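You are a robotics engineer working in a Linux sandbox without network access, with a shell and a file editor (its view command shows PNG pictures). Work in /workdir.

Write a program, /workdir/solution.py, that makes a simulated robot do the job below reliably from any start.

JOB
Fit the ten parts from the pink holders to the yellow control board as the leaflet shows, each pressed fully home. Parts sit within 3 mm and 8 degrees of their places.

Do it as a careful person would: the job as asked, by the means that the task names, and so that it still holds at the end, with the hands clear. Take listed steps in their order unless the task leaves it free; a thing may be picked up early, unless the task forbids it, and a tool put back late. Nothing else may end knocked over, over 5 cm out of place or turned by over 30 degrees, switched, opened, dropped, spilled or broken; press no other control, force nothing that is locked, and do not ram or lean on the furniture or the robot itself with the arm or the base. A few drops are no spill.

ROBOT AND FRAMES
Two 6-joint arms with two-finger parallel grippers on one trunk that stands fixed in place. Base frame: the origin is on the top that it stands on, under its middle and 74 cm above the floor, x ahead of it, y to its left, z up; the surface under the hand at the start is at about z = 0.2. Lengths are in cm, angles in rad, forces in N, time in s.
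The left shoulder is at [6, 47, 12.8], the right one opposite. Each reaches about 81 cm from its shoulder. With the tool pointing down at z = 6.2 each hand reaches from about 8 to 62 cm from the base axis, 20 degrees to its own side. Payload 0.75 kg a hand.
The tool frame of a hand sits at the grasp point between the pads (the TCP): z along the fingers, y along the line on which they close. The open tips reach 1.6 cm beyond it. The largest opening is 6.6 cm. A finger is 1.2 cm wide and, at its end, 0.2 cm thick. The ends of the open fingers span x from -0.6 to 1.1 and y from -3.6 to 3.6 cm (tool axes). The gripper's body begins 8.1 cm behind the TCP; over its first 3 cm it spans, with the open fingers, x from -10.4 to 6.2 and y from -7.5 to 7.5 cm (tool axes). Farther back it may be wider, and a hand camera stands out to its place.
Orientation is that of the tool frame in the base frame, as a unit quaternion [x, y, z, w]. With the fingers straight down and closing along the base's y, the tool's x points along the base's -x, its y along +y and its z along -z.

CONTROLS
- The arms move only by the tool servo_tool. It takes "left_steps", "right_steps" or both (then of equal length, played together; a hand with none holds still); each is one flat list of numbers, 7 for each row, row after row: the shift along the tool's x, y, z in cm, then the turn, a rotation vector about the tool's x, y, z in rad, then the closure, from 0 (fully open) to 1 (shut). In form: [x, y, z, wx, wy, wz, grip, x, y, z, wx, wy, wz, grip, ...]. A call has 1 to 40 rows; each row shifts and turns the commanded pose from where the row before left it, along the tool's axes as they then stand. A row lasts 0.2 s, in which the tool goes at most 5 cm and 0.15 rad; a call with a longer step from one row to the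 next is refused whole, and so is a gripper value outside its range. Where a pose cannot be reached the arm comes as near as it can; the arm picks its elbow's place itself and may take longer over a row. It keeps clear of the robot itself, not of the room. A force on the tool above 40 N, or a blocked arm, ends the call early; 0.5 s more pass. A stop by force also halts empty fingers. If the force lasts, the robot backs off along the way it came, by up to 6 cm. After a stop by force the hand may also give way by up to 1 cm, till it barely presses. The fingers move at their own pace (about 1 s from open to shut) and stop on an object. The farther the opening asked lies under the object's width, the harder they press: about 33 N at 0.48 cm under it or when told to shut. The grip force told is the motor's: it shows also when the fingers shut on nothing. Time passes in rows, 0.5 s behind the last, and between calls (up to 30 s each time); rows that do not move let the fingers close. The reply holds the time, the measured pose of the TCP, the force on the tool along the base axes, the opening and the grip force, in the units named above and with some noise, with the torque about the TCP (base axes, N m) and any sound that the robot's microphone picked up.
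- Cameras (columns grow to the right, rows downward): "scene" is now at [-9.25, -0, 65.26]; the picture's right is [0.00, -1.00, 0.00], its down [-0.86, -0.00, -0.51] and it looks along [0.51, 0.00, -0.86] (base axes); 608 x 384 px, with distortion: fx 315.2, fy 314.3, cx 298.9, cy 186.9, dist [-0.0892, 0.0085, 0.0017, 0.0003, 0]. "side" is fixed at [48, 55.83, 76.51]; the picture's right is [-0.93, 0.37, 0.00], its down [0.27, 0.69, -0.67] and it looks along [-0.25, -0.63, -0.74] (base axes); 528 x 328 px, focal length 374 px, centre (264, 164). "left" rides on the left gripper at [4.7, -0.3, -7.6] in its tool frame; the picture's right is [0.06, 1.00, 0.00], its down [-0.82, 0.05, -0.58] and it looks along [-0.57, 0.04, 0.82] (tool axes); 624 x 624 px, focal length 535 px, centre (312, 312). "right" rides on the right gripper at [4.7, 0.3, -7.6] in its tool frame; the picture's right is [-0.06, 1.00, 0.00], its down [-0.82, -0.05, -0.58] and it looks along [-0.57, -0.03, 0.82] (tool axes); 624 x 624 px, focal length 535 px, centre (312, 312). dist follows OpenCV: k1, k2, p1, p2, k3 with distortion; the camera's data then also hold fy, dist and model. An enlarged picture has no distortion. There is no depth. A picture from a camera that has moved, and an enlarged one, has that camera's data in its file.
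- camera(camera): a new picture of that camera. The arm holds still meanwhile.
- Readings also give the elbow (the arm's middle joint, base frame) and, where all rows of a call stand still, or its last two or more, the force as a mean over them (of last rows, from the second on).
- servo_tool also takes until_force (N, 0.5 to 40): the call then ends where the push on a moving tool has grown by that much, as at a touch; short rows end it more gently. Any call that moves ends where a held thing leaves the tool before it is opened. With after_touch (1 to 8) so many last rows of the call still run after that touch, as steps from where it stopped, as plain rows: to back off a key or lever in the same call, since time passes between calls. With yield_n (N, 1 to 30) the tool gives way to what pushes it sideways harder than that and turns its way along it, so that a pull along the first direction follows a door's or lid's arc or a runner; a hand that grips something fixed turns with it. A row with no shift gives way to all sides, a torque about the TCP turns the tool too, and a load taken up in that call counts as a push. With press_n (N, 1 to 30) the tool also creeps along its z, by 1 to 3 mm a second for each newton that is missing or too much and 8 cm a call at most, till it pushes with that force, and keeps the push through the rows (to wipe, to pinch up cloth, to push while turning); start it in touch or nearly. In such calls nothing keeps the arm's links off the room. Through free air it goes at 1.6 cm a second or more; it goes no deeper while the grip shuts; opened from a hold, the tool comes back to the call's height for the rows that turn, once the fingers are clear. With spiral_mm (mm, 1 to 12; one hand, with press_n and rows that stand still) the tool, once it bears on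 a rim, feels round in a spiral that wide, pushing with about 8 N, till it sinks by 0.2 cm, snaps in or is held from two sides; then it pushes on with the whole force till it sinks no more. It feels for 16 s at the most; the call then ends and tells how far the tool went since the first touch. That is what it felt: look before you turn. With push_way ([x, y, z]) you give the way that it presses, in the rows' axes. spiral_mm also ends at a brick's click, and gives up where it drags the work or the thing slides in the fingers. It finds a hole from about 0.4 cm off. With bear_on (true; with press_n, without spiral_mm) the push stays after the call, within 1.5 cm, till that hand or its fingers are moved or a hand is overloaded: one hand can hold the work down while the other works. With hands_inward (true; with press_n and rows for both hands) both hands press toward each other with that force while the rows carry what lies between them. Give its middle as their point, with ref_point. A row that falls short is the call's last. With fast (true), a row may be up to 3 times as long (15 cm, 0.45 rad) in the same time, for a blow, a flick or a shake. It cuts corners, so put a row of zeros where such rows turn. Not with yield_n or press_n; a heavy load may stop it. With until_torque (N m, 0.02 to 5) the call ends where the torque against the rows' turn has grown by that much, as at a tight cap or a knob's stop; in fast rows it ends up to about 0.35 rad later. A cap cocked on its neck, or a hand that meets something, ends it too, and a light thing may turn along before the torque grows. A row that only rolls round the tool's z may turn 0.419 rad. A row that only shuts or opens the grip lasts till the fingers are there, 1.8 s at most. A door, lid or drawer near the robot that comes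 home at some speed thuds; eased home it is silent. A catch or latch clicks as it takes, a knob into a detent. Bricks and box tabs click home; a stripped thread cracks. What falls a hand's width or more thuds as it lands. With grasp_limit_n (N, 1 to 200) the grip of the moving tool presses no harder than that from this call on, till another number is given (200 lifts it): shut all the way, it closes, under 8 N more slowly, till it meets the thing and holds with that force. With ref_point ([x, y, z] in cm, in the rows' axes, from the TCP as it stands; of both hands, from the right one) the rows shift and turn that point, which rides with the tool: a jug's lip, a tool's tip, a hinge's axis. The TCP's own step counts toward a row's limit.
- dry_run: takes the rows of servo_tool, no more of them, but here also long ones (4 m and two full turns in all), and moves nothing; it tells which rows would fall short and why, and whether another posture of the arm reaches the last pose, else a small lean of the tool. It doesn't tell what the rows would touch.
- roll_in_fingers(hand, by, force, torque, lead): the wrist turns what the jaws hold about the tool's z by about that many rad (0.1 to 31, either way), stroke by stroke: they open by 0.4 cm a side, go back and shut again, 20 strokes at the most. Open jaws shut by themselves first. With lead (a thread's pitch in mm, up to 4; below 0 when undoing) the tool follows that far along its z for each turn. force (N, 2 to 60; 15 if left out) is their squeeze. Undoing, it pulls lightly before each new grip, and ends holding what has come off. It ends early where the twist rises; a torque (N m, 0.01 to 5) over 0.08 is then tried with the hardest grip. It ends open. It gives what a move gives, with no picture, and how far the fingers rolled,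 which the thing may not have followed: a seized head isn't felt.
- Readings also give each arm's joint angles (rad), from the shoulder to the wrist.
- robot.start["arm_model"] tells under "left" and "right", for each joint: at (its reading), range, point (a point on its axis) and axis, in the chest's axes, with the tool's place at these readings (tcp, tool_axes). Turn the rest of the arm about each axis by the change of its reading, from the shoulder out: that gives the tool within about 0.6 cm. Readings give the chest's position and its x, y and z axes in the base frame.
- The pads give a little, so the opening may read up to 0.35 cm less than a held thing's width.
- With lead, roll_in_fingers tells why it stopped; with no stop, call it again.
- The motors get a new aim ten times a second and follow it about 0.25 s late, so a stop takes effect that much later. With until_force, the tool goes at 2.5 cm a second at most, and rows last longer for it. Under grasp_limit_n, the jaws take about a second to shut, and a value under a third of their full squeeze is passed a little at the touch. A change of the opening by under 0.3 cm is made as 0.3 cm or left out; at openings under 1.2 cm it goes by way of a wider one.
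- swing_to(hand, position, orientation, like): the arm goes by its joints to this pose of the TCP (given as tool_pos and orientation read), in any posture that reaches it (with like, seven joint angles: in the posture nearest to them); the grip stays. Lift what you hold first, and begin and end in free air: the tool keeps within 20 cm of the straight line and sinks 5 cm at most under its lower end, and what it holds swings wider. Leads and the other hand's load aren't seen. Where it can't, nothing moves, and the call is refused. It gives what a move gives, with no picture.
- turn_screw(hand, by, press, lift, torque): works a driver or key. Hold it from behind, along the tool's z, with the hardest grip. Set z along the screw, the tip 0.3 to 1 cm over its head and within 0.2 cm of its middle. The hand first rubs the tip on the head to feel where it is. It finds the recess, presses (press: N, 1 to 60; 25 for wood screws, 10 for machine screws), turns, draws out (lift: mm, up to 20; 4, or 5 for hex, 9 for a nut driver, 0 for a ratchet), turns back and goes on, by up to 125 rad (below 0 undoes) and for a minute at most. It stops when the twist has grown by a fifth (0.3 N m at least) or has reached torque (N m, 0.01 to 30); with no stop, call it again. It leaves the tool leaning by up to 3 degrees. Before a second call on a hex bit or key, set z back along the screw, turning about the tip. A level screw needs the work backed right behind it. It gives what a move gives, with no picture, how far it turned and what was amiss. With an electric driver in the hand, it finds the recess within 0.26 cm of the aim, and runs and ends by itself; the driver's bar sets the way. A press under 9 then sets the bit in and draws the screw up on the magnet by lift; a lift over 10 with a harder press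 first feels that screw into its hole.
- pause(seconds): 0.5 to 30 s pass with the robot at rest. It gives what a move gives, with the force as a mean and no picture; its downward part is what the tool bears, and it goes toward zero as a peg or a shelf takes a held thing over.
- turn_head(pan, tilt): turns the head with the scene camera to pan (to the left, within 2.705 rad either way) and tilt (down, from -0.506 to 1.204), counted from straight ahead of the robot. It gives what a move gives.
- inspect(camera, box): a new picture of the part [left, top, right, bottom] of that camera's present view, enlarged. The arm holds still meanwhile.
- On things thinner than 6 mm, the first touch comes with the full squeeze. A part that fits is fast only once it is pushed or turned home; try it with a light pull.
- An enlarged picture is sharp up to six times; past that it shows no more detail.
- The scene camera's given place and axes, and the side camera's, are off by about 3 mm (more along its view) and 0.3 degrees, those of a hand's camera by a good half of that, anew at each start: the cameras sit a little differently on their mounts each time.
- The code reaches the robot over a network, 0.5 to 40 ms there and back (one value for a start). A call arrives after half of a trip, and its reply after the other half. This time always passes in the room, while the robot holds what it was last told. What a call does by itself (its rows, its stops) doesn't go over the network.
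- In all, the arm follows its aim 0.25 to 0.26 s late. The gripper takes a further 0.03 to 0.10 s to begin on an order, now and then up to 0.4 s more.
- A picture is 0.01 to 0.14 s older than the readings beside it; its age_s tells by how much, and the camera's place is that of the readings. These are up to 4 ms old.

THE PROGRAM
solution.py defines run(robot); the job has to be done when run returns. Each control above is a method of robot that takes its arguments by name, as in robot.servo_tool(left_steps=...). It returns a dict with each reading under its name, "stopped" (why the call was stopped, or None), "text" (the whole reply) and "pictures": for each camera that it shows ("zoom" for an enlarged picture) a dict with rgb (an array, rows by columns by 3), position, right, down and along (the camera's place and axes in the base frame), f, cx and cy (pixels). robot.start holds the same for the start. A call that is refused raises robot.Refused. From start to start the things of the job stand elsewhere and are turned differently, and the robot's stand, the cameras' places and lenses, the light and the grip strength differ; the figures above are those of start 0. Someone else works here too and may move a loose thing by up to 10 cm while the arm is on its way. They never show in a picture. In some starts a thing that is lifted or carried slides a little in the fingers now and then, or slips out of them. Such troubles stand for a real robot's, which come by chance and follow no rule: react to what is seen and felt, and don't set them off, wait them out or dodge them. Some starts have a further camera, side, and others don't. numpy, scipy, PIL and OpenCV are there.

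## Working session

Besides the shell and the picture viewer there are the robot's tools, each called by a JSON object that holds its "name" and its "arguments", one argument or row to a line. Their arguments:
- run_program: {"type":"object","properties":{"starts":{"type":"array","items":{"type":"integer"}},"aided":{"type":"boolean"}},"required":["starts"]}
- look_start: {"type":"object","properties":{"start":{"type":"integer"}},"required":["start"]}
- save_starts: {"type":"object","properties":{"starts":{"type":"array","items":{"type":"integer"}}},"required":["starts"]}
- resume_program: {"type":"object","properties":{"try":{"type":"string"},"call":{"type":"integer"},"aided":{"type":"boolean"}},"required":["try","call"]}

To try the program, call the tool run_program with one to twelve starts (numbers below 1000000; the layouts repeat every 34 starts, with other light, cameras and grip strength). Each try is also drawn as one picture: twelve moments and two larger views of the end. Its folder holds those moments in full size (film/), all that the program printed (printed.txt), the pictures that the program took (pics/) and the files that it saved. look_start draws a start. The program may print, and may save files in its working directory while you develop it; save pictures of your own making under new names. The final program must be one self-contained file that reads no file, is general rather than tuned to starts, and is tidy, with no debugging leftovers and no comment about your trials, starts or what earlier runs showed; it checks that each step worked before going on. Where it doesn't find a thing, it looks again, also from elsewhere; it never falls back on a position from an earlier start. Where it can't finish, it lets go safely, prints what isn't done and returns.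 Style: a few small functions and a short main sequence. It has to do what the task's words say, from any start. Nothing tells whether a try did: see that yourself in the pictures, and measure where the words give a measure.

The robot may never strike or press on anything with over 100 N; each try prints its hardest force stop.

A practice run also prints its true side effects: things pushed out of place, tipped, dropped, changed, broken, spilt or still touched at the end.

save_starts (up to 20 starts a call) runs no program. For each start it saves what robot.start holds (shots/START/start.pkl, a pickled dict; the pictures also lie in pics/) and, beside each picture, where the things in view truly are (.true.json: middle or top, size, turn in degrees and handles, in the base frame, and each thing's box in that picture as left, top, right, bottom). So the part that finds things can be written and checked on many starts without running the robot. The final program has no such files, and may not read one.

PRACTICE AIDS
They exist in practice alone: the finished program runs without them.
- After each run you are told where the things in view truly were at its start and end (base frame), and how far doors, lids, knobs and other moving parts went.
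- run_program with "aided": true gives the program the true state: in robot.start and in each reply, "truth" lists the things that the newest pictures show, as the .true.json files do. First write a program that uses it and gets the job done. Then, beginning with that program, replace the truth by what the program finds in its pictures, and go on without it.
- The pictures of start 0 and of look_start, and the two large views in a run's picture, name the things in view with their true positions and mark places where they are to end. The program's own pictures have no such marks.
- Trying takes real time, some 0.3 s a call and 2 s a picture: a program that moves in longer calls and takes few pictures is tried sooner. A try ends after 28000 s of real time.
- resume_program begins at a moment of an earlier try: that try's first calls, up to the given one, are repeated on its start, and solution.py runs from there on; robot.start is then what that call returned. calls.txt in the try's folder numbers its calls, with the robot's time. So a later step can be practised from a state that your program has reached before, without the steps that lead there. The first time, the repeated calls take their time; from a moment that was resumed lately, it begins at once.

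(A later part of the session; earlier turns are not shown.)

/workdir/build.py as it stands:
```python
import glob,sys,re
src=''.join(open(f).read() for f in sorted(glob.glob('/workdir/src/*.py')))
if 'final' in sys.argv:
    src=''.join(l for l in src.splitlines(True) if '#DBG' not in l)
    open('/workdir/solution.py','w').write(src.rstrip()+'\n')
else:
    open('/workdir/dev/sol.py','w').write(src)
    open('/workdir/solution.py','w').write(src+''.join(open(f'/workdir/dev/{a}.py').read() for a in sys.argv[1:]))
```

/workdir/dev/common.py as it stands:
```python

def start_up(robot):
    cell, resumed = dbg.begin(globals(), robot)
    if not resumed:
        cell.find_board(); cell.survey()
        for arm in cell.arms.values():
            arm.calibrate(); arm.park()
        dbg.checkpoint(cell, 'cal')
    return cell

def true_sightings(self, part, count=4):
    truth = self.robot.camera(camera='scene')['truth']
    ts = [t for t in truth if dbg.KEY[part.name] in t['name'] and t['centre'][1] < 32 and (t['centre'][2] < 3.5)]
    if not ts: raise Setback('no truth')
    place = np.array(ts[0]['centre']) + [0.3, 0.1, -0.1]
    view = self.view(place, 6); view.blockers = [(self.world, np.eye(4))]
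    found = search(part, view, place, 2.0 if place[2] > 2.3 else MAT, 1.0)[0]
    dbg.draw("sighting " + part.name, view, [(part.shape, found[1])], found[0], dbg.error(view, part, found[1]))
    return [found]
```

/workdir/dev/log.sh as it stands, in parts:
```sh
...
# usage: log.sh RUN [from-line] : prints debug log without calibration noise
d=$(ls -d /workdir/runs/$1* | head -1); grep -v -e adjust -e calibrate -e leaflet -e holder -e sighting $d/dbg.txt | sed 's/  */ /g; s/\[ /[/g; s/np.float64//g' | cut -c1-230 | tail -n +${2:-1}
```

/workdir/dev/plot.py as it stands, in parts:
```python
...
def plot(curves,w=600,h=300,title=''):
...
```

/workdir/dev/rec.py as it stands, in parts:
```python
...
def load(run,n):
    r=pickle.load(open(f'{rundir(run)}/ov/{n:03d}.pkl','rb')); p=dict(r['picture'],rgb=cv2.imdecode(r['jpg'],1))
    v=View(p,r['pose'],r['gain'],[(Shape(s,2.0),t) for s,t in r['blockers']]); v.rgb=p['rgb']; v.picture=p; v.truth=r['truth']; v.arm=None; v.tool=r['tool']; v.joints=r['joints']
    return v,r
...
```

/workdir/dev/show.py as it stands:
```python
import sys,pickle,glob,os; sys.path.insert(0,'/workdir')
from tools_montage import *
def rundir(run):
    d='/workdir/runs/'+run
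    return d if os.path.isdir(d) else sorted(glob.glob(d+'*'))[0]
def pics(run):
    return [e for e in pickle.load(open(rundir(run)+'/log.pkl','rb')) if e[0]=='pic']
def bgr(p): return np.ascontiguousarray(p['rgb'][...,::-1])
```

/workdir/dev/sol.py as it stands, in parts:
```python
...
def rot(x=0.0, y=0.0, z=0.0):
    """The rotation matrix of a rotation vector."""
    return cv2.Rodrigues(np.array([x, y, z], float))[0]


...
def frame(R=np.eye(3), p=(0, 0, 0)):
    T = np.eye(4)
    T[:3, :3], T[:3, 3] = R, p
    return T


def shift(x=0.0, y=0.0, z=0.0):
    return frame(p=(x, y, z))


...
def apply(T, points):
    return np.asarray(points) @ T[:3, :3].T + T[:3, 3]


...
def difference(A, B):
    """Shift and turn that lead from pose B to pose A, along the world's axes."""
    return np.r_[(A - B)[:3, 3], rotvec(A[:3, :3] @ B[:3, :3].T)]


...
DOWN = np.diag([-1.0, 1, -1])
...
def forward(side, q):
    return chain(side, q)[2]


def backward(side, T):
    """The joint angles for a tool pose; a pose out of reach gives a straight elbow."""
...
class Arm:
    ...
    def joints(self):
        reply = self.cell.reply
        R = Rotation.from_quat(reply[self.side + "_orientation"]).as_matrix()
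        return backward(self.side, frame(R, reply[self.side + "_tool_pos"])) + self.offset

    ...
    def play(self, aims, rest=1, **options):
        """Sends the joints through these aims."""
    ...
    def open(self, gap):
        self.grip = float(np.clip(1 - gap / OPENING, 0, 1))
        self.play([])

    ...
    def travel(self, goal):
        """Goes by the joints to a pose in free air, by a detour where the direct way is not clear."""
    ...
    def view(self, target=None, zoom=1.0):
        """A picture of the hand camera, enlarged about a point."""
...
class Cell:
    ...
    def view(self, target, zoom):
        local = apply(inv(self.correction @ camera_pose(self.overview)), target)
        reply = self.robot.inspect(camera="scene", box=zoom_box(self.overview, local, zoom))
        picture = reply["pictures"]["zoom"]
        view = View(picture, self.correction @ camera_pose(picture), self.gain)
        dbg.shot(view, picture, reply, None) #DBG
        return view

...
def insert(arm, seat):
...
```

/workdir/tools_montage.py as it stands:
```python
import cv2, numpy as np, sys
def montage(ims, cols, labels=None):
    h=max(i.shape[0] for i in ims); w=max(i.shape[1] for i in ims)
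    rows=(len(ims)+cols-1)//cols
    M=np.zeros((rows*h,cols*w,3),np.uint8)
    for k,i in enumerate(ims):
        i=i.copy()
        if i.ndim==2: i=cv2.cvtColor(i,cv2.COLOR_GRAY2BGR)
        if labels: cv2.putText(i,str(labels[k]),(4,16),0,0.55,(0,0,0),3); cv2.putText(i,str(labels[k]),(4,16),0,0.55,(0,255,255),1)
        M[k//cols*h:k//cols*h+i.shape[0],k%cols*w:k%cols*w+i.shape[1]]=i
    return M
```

{"name": "run_program", "arguments": {
  "starts": [0,1,3,5],
  "aided": true
}}

```text
start 0: the program ran to its end; ended at 735 s after 508 calls; force stops 1, the hardest at 40 N; side effects: none; picture: runs/016_start0/film.png
truly, at the start (base frame, cm): blue plug-in relay middle [16.7, 26.5, 1.5], turned 164.0 degrees; blue plug-in relay middle [41.0, 16.5, 1.5], turned 138.0 degrees; green controller card middle [30.3, -24.9, 3.2], turned -97.0 degrees; green blade fuse middle [39.9, 1.3, 0.6], turned -152.0 degrees; red blade fuse middle [38.0, -11.1, 0.6], turned 173.0 degrees; orange blade fuse middle [47.6, 20.1, 0.6], turned 26.0 degrees; green terminal plug middle [17.3, 19.0, 0.9], turned 148.0 degrees; grey terminal plug middle [36.4, 7.5, 0.9], turned -50.0 degrees; red display module middle [40.5, -28.4, 1.3], turned 128.0 degrees; black knob middle [32.9, -19.9, 2.8], turned 33.0 degrees; pink parts holder middle [24.9, -24.2, 1.4], turned -97.0 degrees; pink parts holder middle [28.5, 19.5, 1.1], turned -90.0 degrees; control board leaflet middle [54.9, -8.7, 13.4], turned -87.0 degrees; brass thumb nut middle [23.4, 32.2, 0.9], turned 90.0 degrees; ferrite bar middle [30.5, 41.0, 0.7], turned -94.0 degrees; copper secondary coil middle [21.6, 41.0, 1.2], turned -86.0 degrees
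truly, at the end (base frame, cm): blue plug-in relay middle [16.7, 26.5, 1.5], turned 164.0 degrees; blue plug-in relay middle [41.0, 16.5, 1.5], turned 138.0 degrees; green controller card middle [37.7, -6.1, 0.6], turned -49.0 degrees; green blade fuse middle [23.9, 12.0, 1.0], turned 131.0 degrees; red blade fuse middle [24.0, -1.7, 3.5], turned 45.0 degrees; orange blade fuse middle [48.7, 20.5, 0.6], turned 27.0 degrees; green terminal plug middle [22.7, 5.2, 4.9], turned -92.0 degrees; grey terminal plug middle [42.4, 10.2, 0.9], turned 159.0 degrees; red display module middle [22.5, -6.0, 4.0], turned -90.0 degrees; black knob middle [32.8, -20.1, 2.8], turned 33.0 degrees; pink parts holder middle [24.8, -24.4, 1.4], turned -98.0 degrees; control board leaflet middle [54.9, -8.7, 13.4], turned -87.0 degrees; brass thumb nut middle [23.4, 32.2, 0.9], turned 90.0 degrees; copper secondary coil middle [21.6, 41.0, 1.2], turned -86.0 degrees; ferrite bar middle [30.5, 41.0, 0.7], turned -94.0 degrees; pink parts holder middle [28.5, 19.5, 1.1], turned -90.0 degrees
missed the orange fuse
the relay K1 is not where it seemed to be
the relay K2 is not where it seemed to be
no meeting
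the knob is not where it seemed to be

start 1: the program ran to its end; ended at 475 s after 372 calls; force stops 0; side effects: none; picture: runs/016_start1/film.png
truly, at the start (base frame, cm): blue plug-in relay middle [48.1, 27.1, 1.5], turned -145.0 degrees; blue plug-in relay middle [46.9, -5.1, 1.5], turned -107.0 degrees; green controller card middle [41.2, -23.2, 3.2], turned -93.0 degrees; green blade fuse middle [42.1, 5.4, 0.6], turned 17.0 degrees; red blade fuse middle [47.1, 9.7, 0.6], turned -178.0 degrees; orange blade fuse middle [21.7, 13.5, 0.5], turned -115.0 degrees; green terminal plug middle [44.4, 19.8, 0.9], turned 136.0 degrees; grey terminal plug middle [19.3, 9.0, 1.1], turned 88.0 degrees; red display module middle [23.9, -18.3, 1.1], turned 109.0 degrees; black knob middle [28.1, -33.0, 1.0], turned -24.0 degrees; pink parts holder middle [33.5, 19.5, 1.1], turned -90.0 degrees; pink parts holder middle [35.8, -22.9, 1.4], turned -93.0 degrees; brass thumb nut middle [28.4, 32.2, 0.9], turned 90.0 degrees; ferrite bar middle [35.5, 41.0, 0.7], turned -94.0 degrees; copper secondary coil middle [26.6, 41.0, 1.2], turned -86.0 degrees; control board leaflet middle [62.5, -3.2, 13.4], turned -90.0 degrees
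truly, at the end (base frame, cm): blue plug-in relay middle [42.5, 23.4, 2.0], turned 141.0 degrees; blue plug-in relay middle [46.9, -5.1, 1.5], turned -107.0 degrees; green controller card middle [36.4, -7.8, 5.1], turned -90.0 degrees; green blade fuse middle [42.1, 5.4, 0.6], turned 17.0 degrees; red blade fuse middle [47.1, 9.7, 0.6], turned -178.0 degrees; orange blade fuse middle [17.0, 16.4, 0.4], turned -115.0 degrees; green terminal plug middle [27.6, 5.6, 4.2], turned -90.0 degrees; grey terminal plug middle [12.4, 17.5, 0.7], turned 34.0 degrees; red display module middle [24.7, -19.4, 1.1], turned 92.0 degrees; black knob middle [28.4, -36.8, 0.8], turned 88.0 degrees; pink parts holder middle [35.7, -23.0, 1.4], turned -94.0 degrees; copper secondary coil middle [26.6, 41.0, 1.2], turned -86.0 degrees; brass thumb nut middle [28.4, 32.2, 0.9], turned 90.0 degrees; ferrite bar middle [35.5, 41.0, 0.7], turned -94.0 degrees; pink parts holder middle [33.0, 19.6, 1.1], turned -88.0 degrees; transformer foot plate middle [28.0, 55.0, 4.2], turned -90.0 degrees
no way to get at the green fuse
no way to get at the red fuse
the orange fuse is not where it seemed to be
no meeting
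the relay K2 is not where it seemed to be
no meeting
no meeting
no meeting

start 3: the program ran to its end; ended at 511 s after 349 calls; force stops 0; side effects: none; picture: runs/016_start3/film.png
truly, at the start (base frame, cm): blue plug-in relay middle [40.1, 0.3, 1.5], turned -13.0 degrees; blue plug-in relay middle [42.4, 28.4, 1.5], turned -90.0 degrees; green controller card middle [28.5, -26.2, 3.2], turned -78.0 degrees; green blade fuse middle [40.9, -12.0, 0.6], turned -90.0 degrees; red blade fuse middle [42.3, -26.8, 0.6], turned -174.0 degrees; orange blade fuse middle [38.0, 13.8, 0.6], turned -30.0 degrees; green terminal plug middle [40.1, 5.8, 0.9], turned -28.0 degrees; grey terminal plug middle [32.4, 16.0, 0.9], turned -11.0 degrees; red display module middle [15.5, -14.3, 1.1], turned -107.0 degrees; black knob middle [39.2, -18.7, 1.0], turned -88.0 degrees; control board leaflet middle [55.8, -0.4, 13.4], turned -95.0 degrees; pink parts holder middle [28.5, 23.2, 1.1], turned -93.0 degrees; pink parts holder middle [23.3, -27.4, 1.4], turned -78.0 degrees; brass thumb nut middle [23.4, 32.2, 0.9], turned 90.0 degrees; ferrite bar middle [30.4, 41.0, 0.7], turned -94.0 degrees; copper secondary coil middle [21.6, 41.0, 1.2], turned -86.0 degrees
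truly, at the end (base frame, cm): blue plug-in relay middle [37.9, -2.0, 1.5], turned -32.0 degrees; blue plug-in relay middle [42.4, 28.4, 1.5], turned -90.0 degrees; green controller card middle [31.4, -7.8, 5.1], turned -90.0 degrees; green blade fuse middle [14.6, -3.1, 0.4], turned -59.0 degrees; red blade fuse middle [17.5, -2.0, 0.8], turned 86.0 degrees; orange blade fuse middle [38.0, 13.8, 0.6], turned -30.0 degrees; green terminal plug middle [40.1, 5.8, 0.9], turned -28.0 degrees; grey terminal plug middle [32.4, 16.0, 0.9], turned -11.0 degrees; red display module middle [16.1, 1.5, 1.1], turned -4.0 degrees; black knob middle [26.4, -10.8, 4.7], turned -157.0 degrees; pink parts holder middle [23.0, -27.5, 1.4], turned -78.0 degrees; brass thumb nut middle [23.4, 32.2, 0.9], turned 90.0 degrees; copper secondary coil middle [21.6, 41.0, 1.2], turned -86.0 degrees; ferrite bar middle [30.4, 41.0, 0.7], turned -94.0 degrees; pink parts holder middle [28.5, 23.2, 1.1], turned -93.0 degrees; transformer foot plate middle [22.9, 55.0, 4.2], turned -90.0 degrees
lost sight of the green fuse
lost sight of the red fuse
the orange fuse is not where it seemed to be
no meeting
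the relay K2 is not where it seemed to be
the green plug is not where it seemed to be
the grey plug is not where it seemed to be
lost sight of the display

start 5: the program crashed; ended at 34 s after 28 calls; force stops 0; side effects: none; picture: runs/016_start5/film.png
truly, at the start (base frame, cm): blue plug-in relay middle [40.2, 10.8, 1.5], turned 31.0 degrees; blue plug-in relay middle [18.0, 2.2, 1.5], turned -171.0 degrees; green controller card middle [33.6, -23.9, 3.2], turned -97.0 degrees; green blade fuse middle [18.0, 29.4, 0.6], turned 156.0 degrees; red blade fuse middle [41.5, -15.1, 0.6], turned 58.0 degrees; orange blade fuse middle [42.2, -5.6, 0.6], turned -172.0 degrees; green terminal plug middle [26.0, 15.0, 0.9], turned -89.0 degrees; grey terminal plug middle [19.6, 11.3, 1.2], turned 120.0 degrees; red display module middle [41.5, -26.3, 1.3], turned 15.0 degrees; black knob middle [14.0, -28.7, 1.0], turned -99.0 degrees; pink parts holder middle [28.2, -23.3, 1.4], turned -97.0 degrees; pink parts holder middle [31.7, 21.8, 1.1], turned -99.0 degrees; control board leaflet middle [56.9, -0.5, 13.4], turned -89.0 degrees; brass thumb nut middle [23.4, 32.2, 0.9], turned 90.0 degrees; copper secondary coil middle [21.6, 41.0, 1.2], turned -86.0 degrees; ferrite bar middle [30.5, 41.0, 0.7], turned -94.0 degrees
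truly, at the end (base frame, cm): blue plug-in relay middle [40.2, 10.8, 1.5], turned 31.0 degrees; blue plug-in relay middle [18.0, 2.2, 1.5], turned -171.0 degrees; green controller card middle [33.6, -23.9, 3.2], turned -97.0 degrees; green blade fuse middle [18.0, 29.4, 0.6], turned 156.0 degrees; red blade fuse middle [41.5, -15.1, 0.6], turned 58.0 degrees; orange blade fuse middle [42.2, -5.6, 0.6], turned -172.0 degrees; green terminal plug middle [26.0, 15.0, 0.9], turned -89.0 degrees; grey terminal plug middle [19.6, 11.3, 1.2], turned 120.0 degrees; red display module middle [41.5, -26.3, 1.3], turned 15.0 degrees; black knob middle [14.0, -28.7, 1.0], turned -99.0 degrees; pink parts holder middle [28.2, -23.3, 1.4], turned -97.0 degrees; pink parts holder middle [31.7, 21.8, 1.1], turned -99.0 degrees; control board leaflet middle [56.9, -0.5, 13.4], turned -89.0 degrees; brass thumb nut middle [23.4, 32.2, 0.9], turned 90.0 degrees
Traceback (most recent call last):
  File "solution.py", line 1269, in run
    cell = start_up(robot)
  File "solution.py", line 1220, in start_up
    arm.calibrate(); arm.park()
    ~~~~~~~~~~~~~^^
  File "solution.py", line 740, in calibrate
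    raise Setback(f"the {self.side} camera did not make out the board")
<run_path>.Setback: the left camera did not make out the board
```

```bash
cd /workdir; for d in runs/016*; do echo $d; grep -e SETBACK -e SEATED $d/dbg.txt | sed 's/  */ /g'; done
```

```text
runs/016_start0
[115 176s 147r] SEATED green fuse [ 0.26 0.05 0.83 -0.08 0.01 0.01]
[193 302s 259r] SEATED red fuse [ 0.39 -0.48 1.08 -0.04 -0.02 -0.02]
[218 334s 285r] SETBACK missed the orange fuse
[235 359s 304r] SETBACK the relay K1 is not where it seemed to be
[252 380s 320r] SETBACK the relay K2 is not where it seemed to be
[307 444s 384r] SEATED controller card [ 1.38 2.25 -0.36 0.03 -0.06 -0. ]
[388 563s 497r] SEATED green plug [ 0.06 -0.12 0.76 0.07 -0.01 -0. ]
[417 602s 530r] SETBACK no meeting
[490 712s 625r] SEATED display [-0.02 0.05 -0.18 0.01 0. 0. ]
[504 730s 641r] SETBACK the knob is not where it seemed to be
runs/016_start1
[50 69s 54r] SETBACK no way to get at the green fuse
[62 77s 61r] SETBACK no way to get at the red fuse
[79 98s 77r] SETBACK the orange fuse is not where it seemed to be
[110 132s 102r] SETBACK no meeting
[127 155s 120r] SETBACK the relay K2 is not where it seemed to be
[177 218s 177r] SEATED controller card [ 0.02 -0.03 0.02 -0.03 0.03 0. ]
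[275 360s 309r] SEATED green plug [ 0.18 0.19 0.14 0.07 -0.08 -0.01]
[307 396s 337r] SETBACK no meeting
[337 430s 367r] SETBACK no meeting
[368 468s 400r] SETBACK no meeting
runs/016_start3
[76 120s 89r] SETBACK lost sight of the green fuse
[114 184s 137r] SETBACK lost sight of the red fuse
[131 214s 161r] SETBACK the orange fuse is not where it seemed to be
[162 258s 193r] SETBACK no meeting
[179 286s 217r] SETBACK the relay K2 is not where it seemed to be
[231 354s 277r] SEATED controller card [0. 0.01 0.01 0.01 0.01 0. ]
[245 372s 292r] SETBACK the green plug is not where it seemed to be
[262 394s 308r] SETBACK the grey plug is not where it seemed to be
[296 445s 349r] SETBACK lost sight of the display
[347 508s 403r] SEATED knob [ 0.11 0.81 -1.15 0.04 -0.02 0. ]
runs/016_start5
```

```bash
cd /workdir; grep -e ' seat ' -e TEXT -e REPLY -e opened -e backed -e SEATED -e swung -e meeting -e CK runs/016_start0/dbg.txt | sed 's/  */ /g; s/\[ /[/g; s/np.float64//g; s/\] \(#[0-9]* seat [a-z]* [a-z]* *[0-9.]*\) \[[^]]*\]/] \1/' | cut -c1-330
```

```text
[44 70s 49r] CK cal call 44
[68 104s 78r] meeting 0.89 ((0.87), (2.3), array([-1., -0., -0.]), array([0., 0., -1.]), array([0. , 0.25, 2.15])) [-0.33 0.48 0.81 15. 0. 9. ]
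[85 134s 105r] CK hover0 call 85
[86 134s 105r] #31 seat green fuse 0.50 off [0.6 0.15 2.42] [1.01 -0.26 -0.65] [-4.2, 7.2, -0.2]
[90 138s 109r] #33 seat green fuse 0.48 off [0.07 -0.18 0.88] [-0.35 0.31 0.24] [1.1, 0.4, -0.6]
[97 144s 114r] #35 seat green fuse 0.49 off [-0.11 -0.01 0.35] [1.17 1.7 -0.11] [-1.2, 4.6, 0.0]
[103 149s 119r] #37 seat green fuse 0.50 off [0.1 -0.08 0.3 ] [-0.93 0.67 -0.5 ] [3.4, -7.0, 0.1]
[105 150s 121r] #39 seat green fuse 0.49 off [0.08 -0.09 0.28] [-0.28 -0.37 -0.09] [5.2, -8.8, -0.4]
[107 151s 122r] #41 seat green fuse 0.48 off [0.08 -0.07 0.35] [-0.06 -0.24 -0.27] [5.1, -7.2, -0.2]
[109 170s 140r] REPLY left None ['the left tool went since the first touch: [-0.05, -0.05, -0.14]']
[109 170s 140r] TEXT [0.15 -0.17 -1.01]
[110 170s 140r] #43 seat green fuse 0.50 off [0.1 0.15 -0.1 ] [2.57 -0.65 -0.09] [1.6, -4.5, 10.5]
[111 174s 144r] TEXT [0.31 -0.16 -1.08]
[112 174s 144r] #45 seat green fuse 0.48 off [-0.11 0.2 -0.16] [3.71 -0.39 0.43] [-2.8, 6.4, 33.0]
[113 175s 145r] opened [-0.12 0.39 -2.6 ] [1.0, -0.2, 2.2]
[114 176s 146r] backed [-0.15 1.28 -1.82]
[115 176s 147r] SEATED green fuse [0.26 0.05 0.83 -0.08 0.01 0.01]
[117 178s 148r] swung [-0.47 7.59 -0.62 1.93 1.68 -0.57]
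[147 220s 179r] meeting 1.34 ((0.87), (2.3), array([1., 0., 0.]), array([0., 0., -1.]), array([0. , -0.25, 2.8 ])) [0.48 0.71 0.52 15. 0. 9. ]
[165 262s 218r] CK hover1 call 165
[166 262s 219r] #61 seat red fuse 0.56 off [-0.13 0.12 1.97] [0.14 -0.8 0.65] [-1.0, 1.0, 0.7]
[170 265s 222r] #63 seat red fuse 0.55 off [-0.08 0. 0.98] [-0.11 1.82 0.08] [-1.8, 4.0, -3.0]
[177 271s 228r] #65 seat red fuse 0.56 off [-0.11 0.11 0.33] [0.15 1.4 -0.1 ] [-0.1, 0.8, -3.5]
[181 274s 231r] #67 seat red fuse 0.55 off [-0.1 0.13 0.24] [0.3 1.92 -0.1 ] [4.5, -10.7, -0.4]
[183 275s 233r] #69 seat red fuse 0.54 off [-0.11 0.06 0.21] [0.47 0.81 -0.3 ] [4.6, -11.0, 0.0]
[185 276s 234r] #71 seat red fuse 0.54 off [-0.06 0.15 0.31] [0.06 0.19 0.1 ] [4.1, -8.8, -0.3]
[187 295s 251r] REPLY left None ['the left tool went since the first touch: [-0.2, 0.0, -0.18]']
[187 295s 251r] TEXT [-0.01 0.19 -1.67]
[188 295s 252r] #73 seat red fuse 0.51 off [-0.04 -0.31 -0.12] [-2.13 -1.22 -1.22] [2.5, -8.8, 10.1]
[189 299s 256r] TEXT [0.09 0.11 -1.93]
[190 299s 256r] #75 seat red fuse 0.51 off [0.13 -0.48 -0.35] [-2.52 -1.8 -1.42] [-0.1, 3.0, 32.0]
[191 300s 257r] opened [-0.4 0.61 -3.26] [0.0, 2.3, 3.5]
[192 302s 258r] backed [-0.45 1.51 -2.6 ]
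[193 302s 259r] SEATED red fuse [0.39 -0.48 1.08 -0.04 -0.02 -0.02]
[195 303s 260r] swung [-0.6 9.1 0.6 -0.39 1.06 -0.46]
[218 334s 285r] SETBACK missed the orange fuse
[235 359s 304r] SETBACK the relay K1 is not where it seemed to be
[252 380s 320r] SETBACK the relay K2 is not where it seemed to be
[282 415s 348r] CK hover5 call 282
[283 415s 348r] #107 seat controller card 0.47 off [0.12 -0.35 1.96] [-0.64 -0.09 -0.35] [-4.6, -7.4, -1.1]
[289 420s 354r] #109 seat controller card 0.47 off [0.03 -0.04 0.88] [-0.05 -0.27 -0.32] [1.3, 0.7, -3.3]
[293 423s 358r] #111 seat controller card 0.48 off [0.06 -0.07 0.37] [0.22 -0.17 0.15] [-5.3, -5.6, 0.4]
[295 425s 359r] #113 seat controller card 0.48 off [0.09 -0.03 0.38] [0.12 -0.02 0.04] [-4.1, -6.4, -1.6]
[297 426s 361r] #115 seat controller card 0.48 off [0.1 -0.01 0.38] [0.28 0.09 0.03] [-4.7, -6.8, -1.2]
[300 428s 364r] #117 seat controller card 0.48 off [0.03 -0.05 0.31] [0.06 0.26 -0.19] [-1.5, -2.4, -2.7]
[301 438s 376r] REPLY right stopped in row 10 (right hand): it sank and bears again, or is held from two sides; the commanded pose is now the measured one ['the right tool went since the first touch: [0.25, 0.56, -1.31]', 'stopped in row 10 (right hand): it sank and bears again, or is held from two sides; the commanded pose is n
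[301 438s 376r] TEXT [0. 0. 0.]
[302 438s 376r] #119 seat controller card 0.44 off [0.67 1. -1.13] [0.68 -0.53 -0.13] [-0.7, -0.2, -0.3]
[303 442s 381r] TEXT [0.57 1.02 -0.14]
[304 442s 381r] #121 seat controller card 0.51 off [1.38 2.16 -1.26] [2.35 -2.72 -0.29] [-3.1, -6.0, 31.7]
[305 443s 382r] opened [0.61 -0.34 -1.65] [5.5, 5.6, 14.4]
[306 444s 383r] backed [0.51 -1.09 -1.32]
[307 444s 384r] SEATED controller card [1.38 2.25 -0.36 0.03 -0.06 -0. ]
[309 446s 386r] swung [-0.52 2.44 -0.7 -1.67 0.63 0.05]
[334 479s 414r] meeting 2.71 ((1.4), (2.8), array([-1., -0., -0.]), array([0., 0., -1.]), array([0. , 0.25, 2.4 ])) [0.44 -0.65 0.62 15. 0. 9. ]
[352 516s 445r] CK hover6 call 352
[353 516s 445r] #137 seat green plug 0.25 off [-0.18 -0.21 2.24] [0.59 0.62 -1.17] [-4.3, -11.9, -1.9]
[360 522s 450r] #139 seat green plug 0.23 off [0.08 -0.02 0.76] [0.05 -0.24 0.01] [0.9, 5.8, -2.5]
[367 528s 457r] #141 seat green plug 0.21 off [0.02 0.07 0.47] [0.28 0.01 -0.1 ] [-1.4, -1.1, 1.4]
[374 534s 463r] #143 seat green plug 0.25 off [-0.09 -0.23 0.26] [-0.33 0.69 0.24] [-5.6, -10.7, -1.5]
[381 539s 470r] #145 seat green plug 0.23 off [-0.06 -0.02 0.32] [0.24 -0.11 -0.43] [-3.8, -8.7, 1.2]
[382 557s 489r] REPLY right None ['the right tool went since the first touch: [0.0, -0.42, -0.21]']
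[382 557s 489r] TEXT [-1.26 -0.14 -1.34]
[383 557s 490r] #147 seat green plug 0.23 off [-0.01 -0.02 -0.09] [1.16 -0.35 0.45] [-6.0, -11.7, 10.0]
[384 561s 494r] TEXT [-1.27 -0.13 -1.37]
[385 561s 495r] #149 seat green plug 0.24 off [-0.02 0. -0.09] [1.96 -0.48 0.65] [-4.4, -9.7, 32.8]
[386 562s 496r] opened [-0.51 0.32 -1.24] [-4.3, -3.4, 20.9]
[387 563s 497r] backed [0.6 0.08 -0.04]
[388 563s 497r] SEATED green plug [0.06 -0.12 0.76 0.07 -0.01 -0. ]
[390 565s 499r] swung [0.02 9.9 0.48 -0.33 1.27 -0.05]
[417 602s 530r] meeting inf None False
[417 602s 530r] SETBACK no meeting
[448 642s 559r] meeting 1.69 ((2.2), (3.6), array([-1., -0., -0.]), array([0., 0., -1.]), array([0. , 0.25, 1.8 ])) [-0.34 0.46 0.82 15. 0. 9. ]
[465 673s 588r] CK hover8 call 465
[466 673s 588r] #174 seat display 0.45 off [0.18 0.11 2.26] [-0.24 -0.21 -0.16] [-4.1, 11.7, -1.8]
[471 678s 592r] #176 seat display 0.42 off [0.11 0.05 0.9 ] [0.12 -0.09 0.02] [-2.3, 4.6, -1.5]
[476 682s 596r] #178 seat display 0.42 off [0.15 0.12 0.34] [0.23 0.19 0.07] [2.7, -8.7, -0.9]
[483 688s 601r] #180 seat display 0.43 off [0.01 0.02 0.28] [0.1 -0.18 -0.37] [3.1, -10.3, -0.9]
[484 706s 618r] REPLY left None ['the left tool went since the first touch: [-0.02, 0.15, -0.3]']
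[484 706s 618r] TEXT [0.07 0.44 -2.91]
[485 706s 618r] #182 seat display 0.39 off [-0.01 0.11 -0.52] [-0.52 -0.53 -0.38] [-5.4, 15.8, 12.8]
[486 709s 622r] REPLY left None ['heard: snap']
[486 709s 622r] TEXT [0.06 0.4 -3.45]
[487 709s 622r] #184 seat display 0.38 off [-0. 0.08 -0.98] [0.68 -0.38 -0.18] [-4.0, 17.1, 32.2]
[488 710s 623r] REPLY left stopped in row 1 (left hand): the force on the tool passed its limit at 40 N (the readings are from after the stop); the commanded pose is now the measured one ['stops so far: 1, the hardest at 40 N', 'stopped in row 1 (left hand): the force on the tool passed its limit at 40 N (the readings are from a
[488 710s 623r] opened [0.12 -0.27 -1.22] [0.2, -2.2, -0.7]
[489 712s 624r] REPLY left None ['stops so far: 1, the hardest at 40 N']
[489 712s 624r] backed [0.1 -0.27 3.8 ]
[490 712s 625r] SEATED display [-0.02 0.05 -0.18 0.01 0. 0. ]
[491 713s 625r] REPLY left None ['stops so far: 1, the hardest at 40 N']
[492 713s 626r] swung [0.11 8.95 6.2 -1.22 0.06 0.57]
[493 718s 628r] REPLY left None ['stops so far: 1, the hardest at 40 N']
[500 723s 636r] REPLY right None ['stops so far: 1, the hardest at 40 N']
[501 726s 637r] REPLY right None ['stops so far: 1, the hardest at 40 N']
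[503 730s 640r] REPLY right None ['stops so far: 1, the hardest at 40 N']
[504 730s 641r] SETBACK the knob is not where it seemed to be
[505 732s 642r] REPLY left None ['stops so far: 1, the hardest at 40 N']
[506 733s 642r] REPLY left None ['stops so far: 1, the hardest at 40 N']
[507 734s 643r] REPLY right None ['stops so far: 1, the hardest at 40 N']
[508 735s 644r] REPLY right None ['stops so far: 1, the hardest at 40 N']
```

```bash
cd /workdir
cat > dev/e_fine.py <<'E'
def run(robot):
    cell = start_up(robot); log = []
    arm = cell.arms['left']
    T = frame(rot(z=-0.5) @ DOWN, apply(cell.board, [-0.4, 7.8, 9])); arm.travel(T)
    def q(): return arm.view().joints - arm.offset
    base = arm.aim.copy()
    # slow staircase
    for k in list(range(0, 20)) + list(range(20, -20, -1)) + list(range(-20, 1)):
        arm.play([base + k * np.array([1, 1.5, 1, 1, 1, 1]) * 1e-3], rest=0); log.append(('stair', arm.aim - base, q() - base))
    for k in range(4):
        cell.reply = cell.robot.pause(seconds=2.0); log.append(('pause', arm.aim - base, q() - base))
    rng = np.random.default_rng(0)
    D = np.array([5.5, 12.5, 9, 6, 3, 6.5]) * 1e-3
    for name, a0, a1, half, n in (('d1', 1.5, 0.4, 2, 19), ('d2', 2.5, 0.5, 1, 38), ('d3', 1.2, 0.2, 2, 19)):
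        for trial in range(7):
            c = base + rng.normal(size=6) * 4e-3
            aims = [c + (-1) ** k * a * D for k, a in enumerate(np.linspace(a0, a1, n)) for _ in range(half)] + [c]
            arm.play(aims, rest=1); log.append((name, arm.aim - base, q() - base))
    import pickle; pickle.dump((base, log), open('fine.pkl', 'wb'))
E
python3 build.py common e_fine; echo /workdir/runs/016_start0/ck_cal.pkl > dev/resume.txt
```

```text
(no output)
```

{"name": "resume_program", "arguments": {
  "try": "016_start0",
  "call": 44
}}

```text
start 0: the program ran to its end; ended at 346 s after 220 calls; force stops 0; side effects: none; picture: runs/017_start0/film.png
truly, at the start (base frame, cm): blue plug-in relay middle [16.7, 26.5, 1.5], turned 164.0 degrees; blue plug-in relay middle [41.0, 16.5, 1.5], turned 138.0 degrees; green controller card middle [30.3, -24.9, 3.2], turned -97.0 degrees; green blade fuse middle [39.9, 1.3, 0.6], turned -152.0 degrees; red blade fuse middle [38.0, -11.1, 0.6], turned 173.0 degrees; orange blade fuse middle [47.6, 20.1, 0.6], turned 26.0 degrees; green terminal plug middle [17.3, 19.0, 0.9], turned 148.0 degrees; grey terminal plug middle [36.4, 7.5, 0.9], turned -50.0 degrees; red display module middle [40.5, -28.4, 1.3], turned 128.0 degrees; black knob middle [32.9, -19.9, 2.8], turned 33.0 degrees; pink parts holder middle [24.9, -24.2, 1.4], turned -97.0 degrees; pink parts holder middle [28.5, 19.5, 1.1], turned -90.0 degrees; control board leaflet middle [54.9, -8.7, 13.4], turned -87.0 degrees; brass thumb nut middle [23.4, 32.2, 0.9], turned 90.0 degrees; ferrite bar middle [30.5, 41.0, 0.7], turned -94.0 degrees; copper secondary coil middle [21.6, 41.0, 1.2], turned -86.0 degrees
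truly, at the end (base frame, cm): blue plug-in relay middle [16.7, 26.5, 1.5], turned 164.0 degrees; blue plug-in relay middle [41.0, 16.5, 1.5], turned 138.0 degrees; green controller card middle [30.3, -24.9, 3.2], turned -97.0 degrees; green blade fuse middle [39.9, 1.3, 0.6], turned -152.0 degrees; red blade fuse middle [38.0, -11.1, 0.6], turned 173.0 degrees; orange blade fuse middle [47.6, 20.1, 0.6], turned 26.0 degrees; green terminal plug middle [17.3, 19.0, 0.9], turned 148.0 degrees; grey terminal plug middle [36.4, 7.5, 0.9], turned -50.0 degrees; red display module middle [40.5, -28.4, 1.3], turned 128.0 degrees; black knob middle [32.9, -19.9, 2.8], turned 33.0 degrees; pink parts holder middle [28.5, 19.5, 1.1], turned -90.0 degrees; pink parts holder middle [24.9, -24.2, 1.4], turned -97.0 degrees; brass thumb nut middle [23.4, 32.2, 0.9], turned 90.0 degrees; control board leaflet middle [54.9, -8.7, 13.4], turned -87.0 degrees; copper secondary coil middle [21.6, 41.0, 1.2], turned -86.0 degrees; ferrite bar middle [30.5, 41.0, 0.7], turned -94.0 degrees
```

```bash
cd /workdir; ls runs | tail -2; python3 - <<'E'
import pickle,glob,numpy as np
np.set_printoptions(suppress=True,precision=1,linewidth=200)
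base,log=pickle.load(open(sorted(glob.glob('runs/*/fine.pkl'))[-1],'rb')); print(base)
for i,(n,c,q) in enumerate(log):
    if n!='stair' or i%2==0: print(n,f'{c[0]*1e3:5.1f}',q*1e3,'  lag',(c-q)*1e3)
E
```

```text
016_start5
017_start0
[-1.1  0.6  1.2 -0.1  1.4 -0.6]
stair   0.0 [ 1.5 -2.8  0.7  1.5  5.4  4.8]   lag [-1.5  2.8 -0.7 -1.5 -5.4 -4.8]
stair   2.0 [ 1.5 -2.7  1.2  1.1 -4.3  4.9]   lag [ 0.5  5.7  0.8  0.9  6.3 -2.9]
stair   4.0 [ 2.1 -0.7  2.6  1.   2.   6. ]   lag [ 1.9  6.7  1.4  3.   2.  -2. ]
stair   6.0 [2.2 0.8 1.5 3.2 4.7 6.2]   lag [ 3.8  8.2  4.5  2.8  1.3 -0.2]
stair   8.0 [ 2.4  5.2  4.7 10.5  8.   6.1]   lag [ 5.6  6.8  3.3 -2.5 -0.   1.9]
stair  10.0 [ 5.4  8.8  5.5  8.  11.1  6.5]   lag [ 4.6  6.2  4.5  2.  -1.1  3.5]
stair  12.0 [ 6.7 12.4  6.5 10.5 12.8  6.8]   lag [ 5.3  5.6  5.5  1.5 -0.8  5.2]
stair  14.0 [ 9.4 14.3  6.4 12.2 13.5  8.5]   lag [4.6 6.7 7.6 1.8 0.5 5.5]
stair  16.0 [13.2 22.4  8.8 12.4 17.9 11.9]   lag [ 2.8  1.6  7.2  3.6 -1.9  4.1]
stair  18.0 [14.7 23.2  8.7 14.3 19.6 11.9]   lag [ 3.3  3.8  9.3  3.7 -1.6  6.1]
stair  20.0 [15.2 23.8 12.5 16.7 16.8 12.6]   lag [4.8 6.2 7.5 3.3 3.2 7.4]
stair  18.0 [15.6 25.7 12.  17.1 21.5 12.6]   lag [ 2.4  1.3  6.   0.9 -3.5  5.4]
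stair  16.0 [15.3 26.  12.1 13.  19.2 12.3]   lag [ 0.7 -2.   3.9  3.  -3.2  3.7]
stair  14.0 [15.4 26.  11.6 13.  18.8 12.4]   lag [-1.4 -5.   2.4  1.  -4.8  1.6]
stair  12.0 [15.6 25.5 11.1 12.6 14.5 12.7]   lag [-3.6 -7.5  0.9 -0.6 -2.5 -0.7]
stair  10.0 [15.2 25.  10.7 11.9 14.9 12.5]   lag [ -5.2 -10.   -0.7  -1.9  -4.9  -2.5]
stair   8.0 [11.8 24.6  5.7  7.2  9.7 10.1]   lag [ -3.8 -12.6   2.3   0.8  -1.7  -2.1]
stair   6.0 [11.5 24.   5.3  6.9 10.8  9.9]   lag [ -5.5 -15.    0.7  -0.9  -4.8  -3.9]
stair   4.0 [10.1 23.1  5.9  2.8  6.7  9.9]   lag [ -6.1 -17.1  -1.9   1.2  -2.7  -5.9]
stair   2.0 [ 5.  18.8  4.7  3.2  4.   4.8]   lag [ -3.  -15.8  -2.7  -1.2  -2.   -2.8]
stair   0.0 [ 3.8 17.6  3.8 -0.2  4.4  3.7]   lag [ -3.8 -17.6  -3.8   0.2  -4.4  -3.7]
stair  -2.0 [ 1.2 15.6 -1.7 -1.6  4.5  1.5]   lag [ -3.2 -18.6  -0.3  -0.4  -6.5  -3.5]
stair  -4.0 [-1.2 14.2 -3.  -0.9  2.3 -0.7]   lag [ -2.8 -20.2  -1.   -3.1  -6.3  -3.3]
stair  -6.0 [-2.7  6.6 -4.5 -1.1 -8.8 -1.8]   lag [ -3.3 -15.6  -1.5  -4.9   2.8  -4.2]
stair  -8.0 [ -5.7   1.3  -3.8  -3.7 -12.8  -3.8]   lag [ -2.3 -13.3  -4.2  -4.3   4.8  -4.2]
stair -10.0 [ -8.1   1.1  -4.1  -6.  -12.6  -4.8]   lag [ -1.9 -16.1  -5.9  -4.    2.6  -5.2]
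stair -12.0 [ -9.8  -1.8  -7.3  -8.5 -11.2  -6.9]   lag [ -2.2 -16.2  -4.7  -3.5  -0.8  -5.1]
stair -14.0 [-10.8  -1.7 -12.  -11.3 -11.1  -7.4]   lag [ -3.2 -19.3  -2.   -2.7  -2.9  -6.6]
stair -16.0 [-12.4  -3.4 -17.5 -14.5  -7.8  -8.7]   lag [ -3.6 -20.6   1.5  -1.5  -8.2  -7.3]
stair -18.0 [-14.3  -5.8 -18.4 -16.  -10.9 -10.6]   lag [ -3.7 -21.2   0.4  -2.   -7.1  -7.4]
stair -20.0 [-17.5  -9.8 -18.8 -17.6 -14.5 -13.7]   lag [ -2.5 -20.2  -1.2  -2.4  -5.5  -6.3]
stair -18.0 [-17.9 -12.  -18.2 -18.2 -21.1 -14. ]   lag [ -0.1 -15.    0.2   0.2   3.1  -4. ]
stair -16.0 [-17.9 -12.2 -15.  -16.4 -24.1 -14. ]   lag [  1.9 -11.8  -1.    0.4   8.1  -2. ]
stair -14.0 [-17.8 -14.  -12.2 -14.5 -10.7 -14.1]   lag [ 3.8 -7.  -1.8  0.5 -3.3  0.1]
stair -12.0 [-17.8 -14.5 -12.  -14.6 -13.2 -14.1]   lag [ 5.8 -3.5 -0.   2.6  1.2  2.1]
stair -10.0 [-17.2 -14.  -11.7  -8.3 -14.9 -14. ]   lag [ 7.2 -1.   1.7 -1.7  4.9  4. ]
stair  -8.0 [-14.4 -13.8  -9.3  -5.9  -7.4 -11.8]   lag [ 6.4  1.8  1.3 -2.1 -0.6  3.8]
stair  -6.0 [-11.9 -14.2  -8.4  -3.5  -6.8 -11.4]   lag [ 5.9  5.2  2.4 -2.5  0.8  5.4]
stair  -4.0 [-10.7 -13.4  -2.1  -3.3 -11.6  -9.4]   lag [ 6.7  7.4 -1.9 -0.7  7.6  5.4]
stair  -2.0 [-8.2 -9.7 -2.6 -3.3 -4.1 -7. ]   lag [6.2 6.7 0.6 1.3 2.1 5. ]
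stair   0.0 [-7.2 -9.  -0.9 -1.1 -3.6 -6.6]   lag [7.2 9.  0.9 1.1 3.6 6.6]
pause   0.0 [-7.1 -9.3  1.3 -0.6 -4.5 -7.1]   lag [ 7.1  9.3 -1.3  0.6  4.5  7.1]
pause   0.0 [-6.8 -9.   2.4 -0.5 -4.8 -6.9]   lag [ 6.8  9.  -2.4  0.5  4.8  6.9]
pause   0.0 [-6.5 -7.8  1.4 -0.5 -4.  -6.4]   lag [ 6.5  7.8 -1.4  0.5  4.   6.4]
pause   0.0 [-6.2 -7.5  1.9 -0.5 -4.2 -6.2]   lag [ 6.2  7.5 -1.9  0.5  4.2  6.2]
d1   0.5 [-1.2  3.5  4.1  1.7 -3.1 -1.2]   lag [ 1.7 -4.  -1.5 -1.2  1.   2.7]
d1   5.2 [ 5.4  8.1 -0.4 -2.9 -1.9  0.8]   lag [-0.2 -4.3 -2.5 -2.2 -0.6 -0.7]
d1  -9.3 [-8.8  5.7 -9.6 -0.4  0.3  0.7]   lag [-0.5 -6.5  4.6 -2.6 -2.5 -2. ]
d1   1.6 [ 0.1 10.5  2.2  7.1 -1.4 -1.1]   lag [ 1.5 -6.3 -2.7 -1.6 -1.3  2.5]
d1   3.6 [ 2.5  4.9  0.6 -2.7 -2.2 -0.3]   lag [ 1.1 -4.5 -3.6 -1.   0.4  1.2]
d1  -4.0 [-7.1  5.4  2.3  3.9  1.  -3.6]   lag [ 3.1 -6.3 -2.9 -1.8 -0.1  5. ]
d1  -2.6 [-6.1  5.6  5.2  6.2 -4.1  2.8]   lag [ 3.4 -6.1 -2.1 -0.2 -0.9  3.3]
d2   5.4 [7.3 6.3 7.  1.  5.8 9.8]   lag [-1.9 -3.2 -5.9 -2.2  0.  -2. ]
d2   7.2 [ 7.1 10.5  5.9 -0.4  0.8  3.3]   lag [ 0.1 -5.2 -4.4 -4.4 -0.8 -0.6]
d2  -5.2 [-5.4  4.6  3.6  7.1 -6.8 -3.8]   lag [ 0.3 -3.  -1.9 -4.3  2.1  1.2]
d2  -1.7 [-4.   0.1 11.9  0.2  0.7 -2.4]   lag [ 2.3 -4.8 -4.9 -2.2  0.6  1.4]
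d2   6.3 [ 7.8 11.8 13.5 -4.9 -9.1  7.4]   lag [ -1.4  -6.5 -10.9  -3.9   9.3  -4.7]
d2   4.0 [ 3.8 -0.5 12.2 -1.9 -5.3  4.8]   lag [ 0.3 -2.  -5.  -3.4  2.6 -1.1]
d2   0.2 [ 0.9 14.   5.5  0.9 -7.  -6.4]   lag [-0.7 -6.  -4.7 -3.4  5.5  2. ]
d3  -5.1 [-8.   5.8 10.8  8.3 -4.3  7. ]   lag [ 2.9 -3.3 -8.4 -3.2  1.2 -0.2]
d3  -1.1 [-2.8  9.3  2.3 -1.9 -1.3  3. ]   lag [ 1.7 -3.  -4.1 -1.1  2.3  1.2]
d3   0.6 [ 1.  -0.6  2.5 -3.8 -2.5  3.8]   lag [-0.3 -1.8 -7.9 -1.8  4.5  0.1]
d3  -0.7 [-0.3 -5.   8.7 -4.8 -5.8  4.9]   lag [-0.4  0.7 -5.2 -0.3  2.9 -2.4]
d3  -9.0 [-8.1  2.8  5.5  1.9 -5.7  2. ]   lag [-0.9 -1.3 -7.8 -1.4  5.4 -1.2]
d3   2.8 [ 3.  -0.4 11.3  5.8 -2.8  4.8]   lag [-0.3 -2.7 -5.6 -2.9  6.2 -0.2]
d3   3.2 [  4.5   5.   10.   -2.6 -10.6  -1.7]   lag [-1.3 -1.6 -9.7 -3.1 10.  -1.3]
```

```bash
cd /workdir; cat > dev/e_fine.py <<'E'
def run(robot):
    cell = start_up(robot); log = []
    arm = cell.arms['left']
    T = frame(rot(z=-0.5) @ DOWN, apply(cell.board, [-0.4, 7.8, 9])); arm.travel(T)
    def rec(tag):
        r = cell.reply; log.append((tag, arm.aim.copy(), arm.joints() - arm.offset, r['left_joint angles'], r['left_contact_force'], r['left_ft_torque'], r['left_tool_pos']))
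    base = arm.aim.copy()
    for k in list(range(0, 20)) + list(range(20, -20, -1)) + list(range(-20, 1)):
        arm.play([base + k * np.array([1, 1.5, 1, 1, 1, 1]) * 1e-3], rest=2); rec('stair')
    for k in range(10):
        arm.play([], rest=3); rec('zero')
    B = forward('left', base)
    for k in list(range(0, 30)) + list(range(30, -1, -1)):
        arm.play([backward('left', shift(z=-0.05 * k) @ B)], rest=2); rec('down')
    for k in list(range(0, 15)) + list(range(15, -15, -1)):
        arm.play([base + k * np.array([0, 0, 0, 0, 1, 0]) * 1e-3], rest=2); rec('pitch')
    import pickle; pickle.dump((base, log), open('fine.pkl', 'wb'))
E
python3 build.py common e_fine
```

```text
(no output)
```

{"name": "resume_program", "arguments": {
  "try": "016_start0",
  "call": 44
}}

```text
start 0: the program ran to its end; ended at 293 s after 198 calls; force stops 0; side effects: none; picture: runs/018_start0/film.png
truly, at the start (base frame, cm): blue plug-in relay middle [16.7, 26.5, 1.5], turned 164.0 degrees; blue plug-in relay middle [41.0, 16.5, 1.5], turned 138.0 degrees; green controller card middle [30.3, -24.9, 3.2], turned -97.0 degrees; green blade fuse middle [39.9, 1.3, 0.6], turned -152.0 degrees; red blade fuse middle [38.0, -11.1, 0.6], turned 173.0 degrees; orange blade fuse middle [47.6, 20.1, 0.6], turned 26.0 degrees; green terminal plug middle [17.3, 19.0, 0.9], turned 148.0 degrees; grey terminal plug middle [36.4, 7.5, 0.9], turned -50.0 degrees; red display module middle [40.5, -28.4, 1.3], turned 128.0 degrees; black knob middle [32.9, -19.9, 2.8], turned 33.0 degrees; pink parts holder middle [24.9, -24.2, 1.4], turned -97.0 degrees; pink parts holder middle [28.5, 19.5, 1.1], turned -90.0 degrees; control board leaflet middle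 [54.9, -8.7, 13.4], turned -87.0 degrees; brass thumb nut middle [23.4, 32.2, 0.9], turned 90.0 degrees; ferrite bar middle [30.5, 41.0, 0.7], turned -94.0 degrees; copper secondary coil middle [21.6, 41.0, 1.2], turned -86.0 degrees
truly, at the end (base frame, cm): blue plug-in relay middle [16.7, 26.5, 1.5], turned 164.0 degrees; blue plug-in relay middle [41.0, 16.5, 1.5], turned 138.0 degrees; green controller card middle [30.3, -24.9, 3.2], turned -97.0 degrees; green blade fuse middle [39.9, 1.3, 0.6], turned -152.0 degrees; red blade fuse middle [38.0, -11.1, 0.6], turned 173.0 degrees; orange blade fuse middle [47.6, 20.1, 0.6], turned 26.0 degrees; green terminal plug middle [17.3, 19.0, 0.9], turned 148.0 degrees; grey terminal plug middle [36.4, 7.5, 0.9], turned -50.0 degrees; red display module middle [40.5, -28.4, 1.3], turned 128.0 degrees; black knob middle [32.9, -19.9, 2.8], turned 33.0 degrees; pink parts holder middle [28.5, 19.5, 1.1], turned -90.0 degrees; pink parts holder middle [24.9, -24.2, 1.4], turned -97.0 degrees; brass thumb nut middle [23.4, 32.2, 0.9], turned 90.0 degrees; control board leaflet middle [54.9, -8.7, 13.4], turned -87.0 degrees; copper secondary coil middle [21.6, 41.0, 1.2], turned -86.0 degrees; ferrite bar middle [30.5, 41.0, 0.7], turned -94.0 degrees
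```

```bash
cd /workdir; cat dev/plot.py; cat > tmp/fine.py <<'E'
import sys; sys.path.insert(0,'/workdir/dev')
from rec import *
from plot import *
base,log=pickle.load(open(sorted(glob.glob('/workdir/runs/*/fine.pkl'))[-1],'rb'))
aim=np.array([l[1] for l in log]); q=np.array([l[2] for l in log]); W=np.array([np.r_[l[4],l[5]] for l in log]); raw=np.array([l[3] for l in log])
J=np.array([difference(forward('left',base+1e-5*e),forward('left',base))/1e-5 for e in np.eye(6)]).T; J[:3]/=100
tau=-W@J; lag=(aim-q)*1e3
print(raw[0],q[0])
for j in range(6):
    A=np.c_[lag[:,j],np.ones(len(lag))]; c=np.linalg.lstsq(A,tau[:,j],rcond=None)[0]; print(j,'kp',c[0]*1e3,'res mrad',np.std(tau[:,j]-A@c)/abs(c[0]),'lag sd',lag[:,j].std(),'tau sd',tau[:,j].std())
np.savez('/workdir/tmp/fine.npz',aim=aim-base,q=q-base,tau=tau,raw=raw,J=J)
E
python3 tmp/fine.py
```

```text
import cv2,numpy as np
def plot(curves,w=600,h=300,title=''):
    im=np.full((h,w,3),255,np.uint8); A=np.vstack([np.c_[x,y] for x,y in curves]); lo,hi=A.min(0),A.max(0)+1e-9
    cols=[(0,0,200),(200,0,0),(0,150,0),(0,0,0),(200,0,200),(0,150,200)]
    for k,(x,y) in enumerate(curves):
        P=((np.c_[x,y]-lo)/(hi-lo)*[w-20,-(h-30)]+[10,h-10]).astype('i4')
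        cv2.polylines(im,[P],False,cols[k%6],1,cv2.LINE_AA)
        for p in P: cv2.circle(im,tuple(p),2,cols[k%6],-1)
    cv2.putText(im,f'{title} x {lo[0]:.1f}..{hi[0]:.1f} y {lo[1]:.2f}..{hi[1]:.2f}',(5,14),0,.45,(0,0,0),1); return im
[1.07 0.36 0.   1.42 0.06 1.37 0.64] [-1.08  0.55  1.22 -0.06  1.37 -0.64]
0 kp 32.67785595668657 res mrad 7.562004641573447 lag sd 3.330952560803107 tau sd 0.27002105900772044
1 kp 70.41172783757656 res mrad 6.173279000184584 lag sd 8.636969386489106 tau sd 0.7475146397654945
2 kp 76.62382679102357 res mrad 12.300638395933875 lag sd 4.2696696132389 tau sd 0.9976874905647568
3 kp 20.417382284465187 res mrad 7.18442637505679 lag sd 1.5753762358136172 tau sd 0.15017230013115118
4 kp 16.83760011683069 res mrad 33.53263464749886 lag sd 5.009088736135819 tau sd 0.5708737494636396
5 kp 8.275006773800156 res mrad 4.687893567135115 lag sd 5.4887665240734105 tau sd 0.059730936376271214
```

```bash
cd /workdir; cat > tmp/fine2.py <<'E'
import sys; sys.path.insert(0,'/workdir/dev')
from show import *
from plot import *
d=np.load('/workdir/tmp/fine.npz'); aim,q,tau,J=d['aim']*1e3,d['q']*1e3,d['tau'],d['J']; x=np.arange(len(q))
ims=[plot([(x,aim[:,j]),(x,q[:,j]),(x,tau[:,j]/np.abs(tau[:,j]).max()*15)],w=560,h=260,title=f'j{j} aim red, q blue, tau green max {np.abs(tau[:,j]).max():.2f}') for j in range(6)]
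P,Q=aim@J[:3].T,q@J[:3].T
ims+=[plot([(x,P[:,j]),(x,Q[:,j])],w=560,h=260,title='xyz'[j]+' mm') for j in range(3)]
cv2.imwrite('/workdir/tmp/a.png',montage(ims,3))
E
python3 tmp/fine2.py
```

```text
(no output)
```

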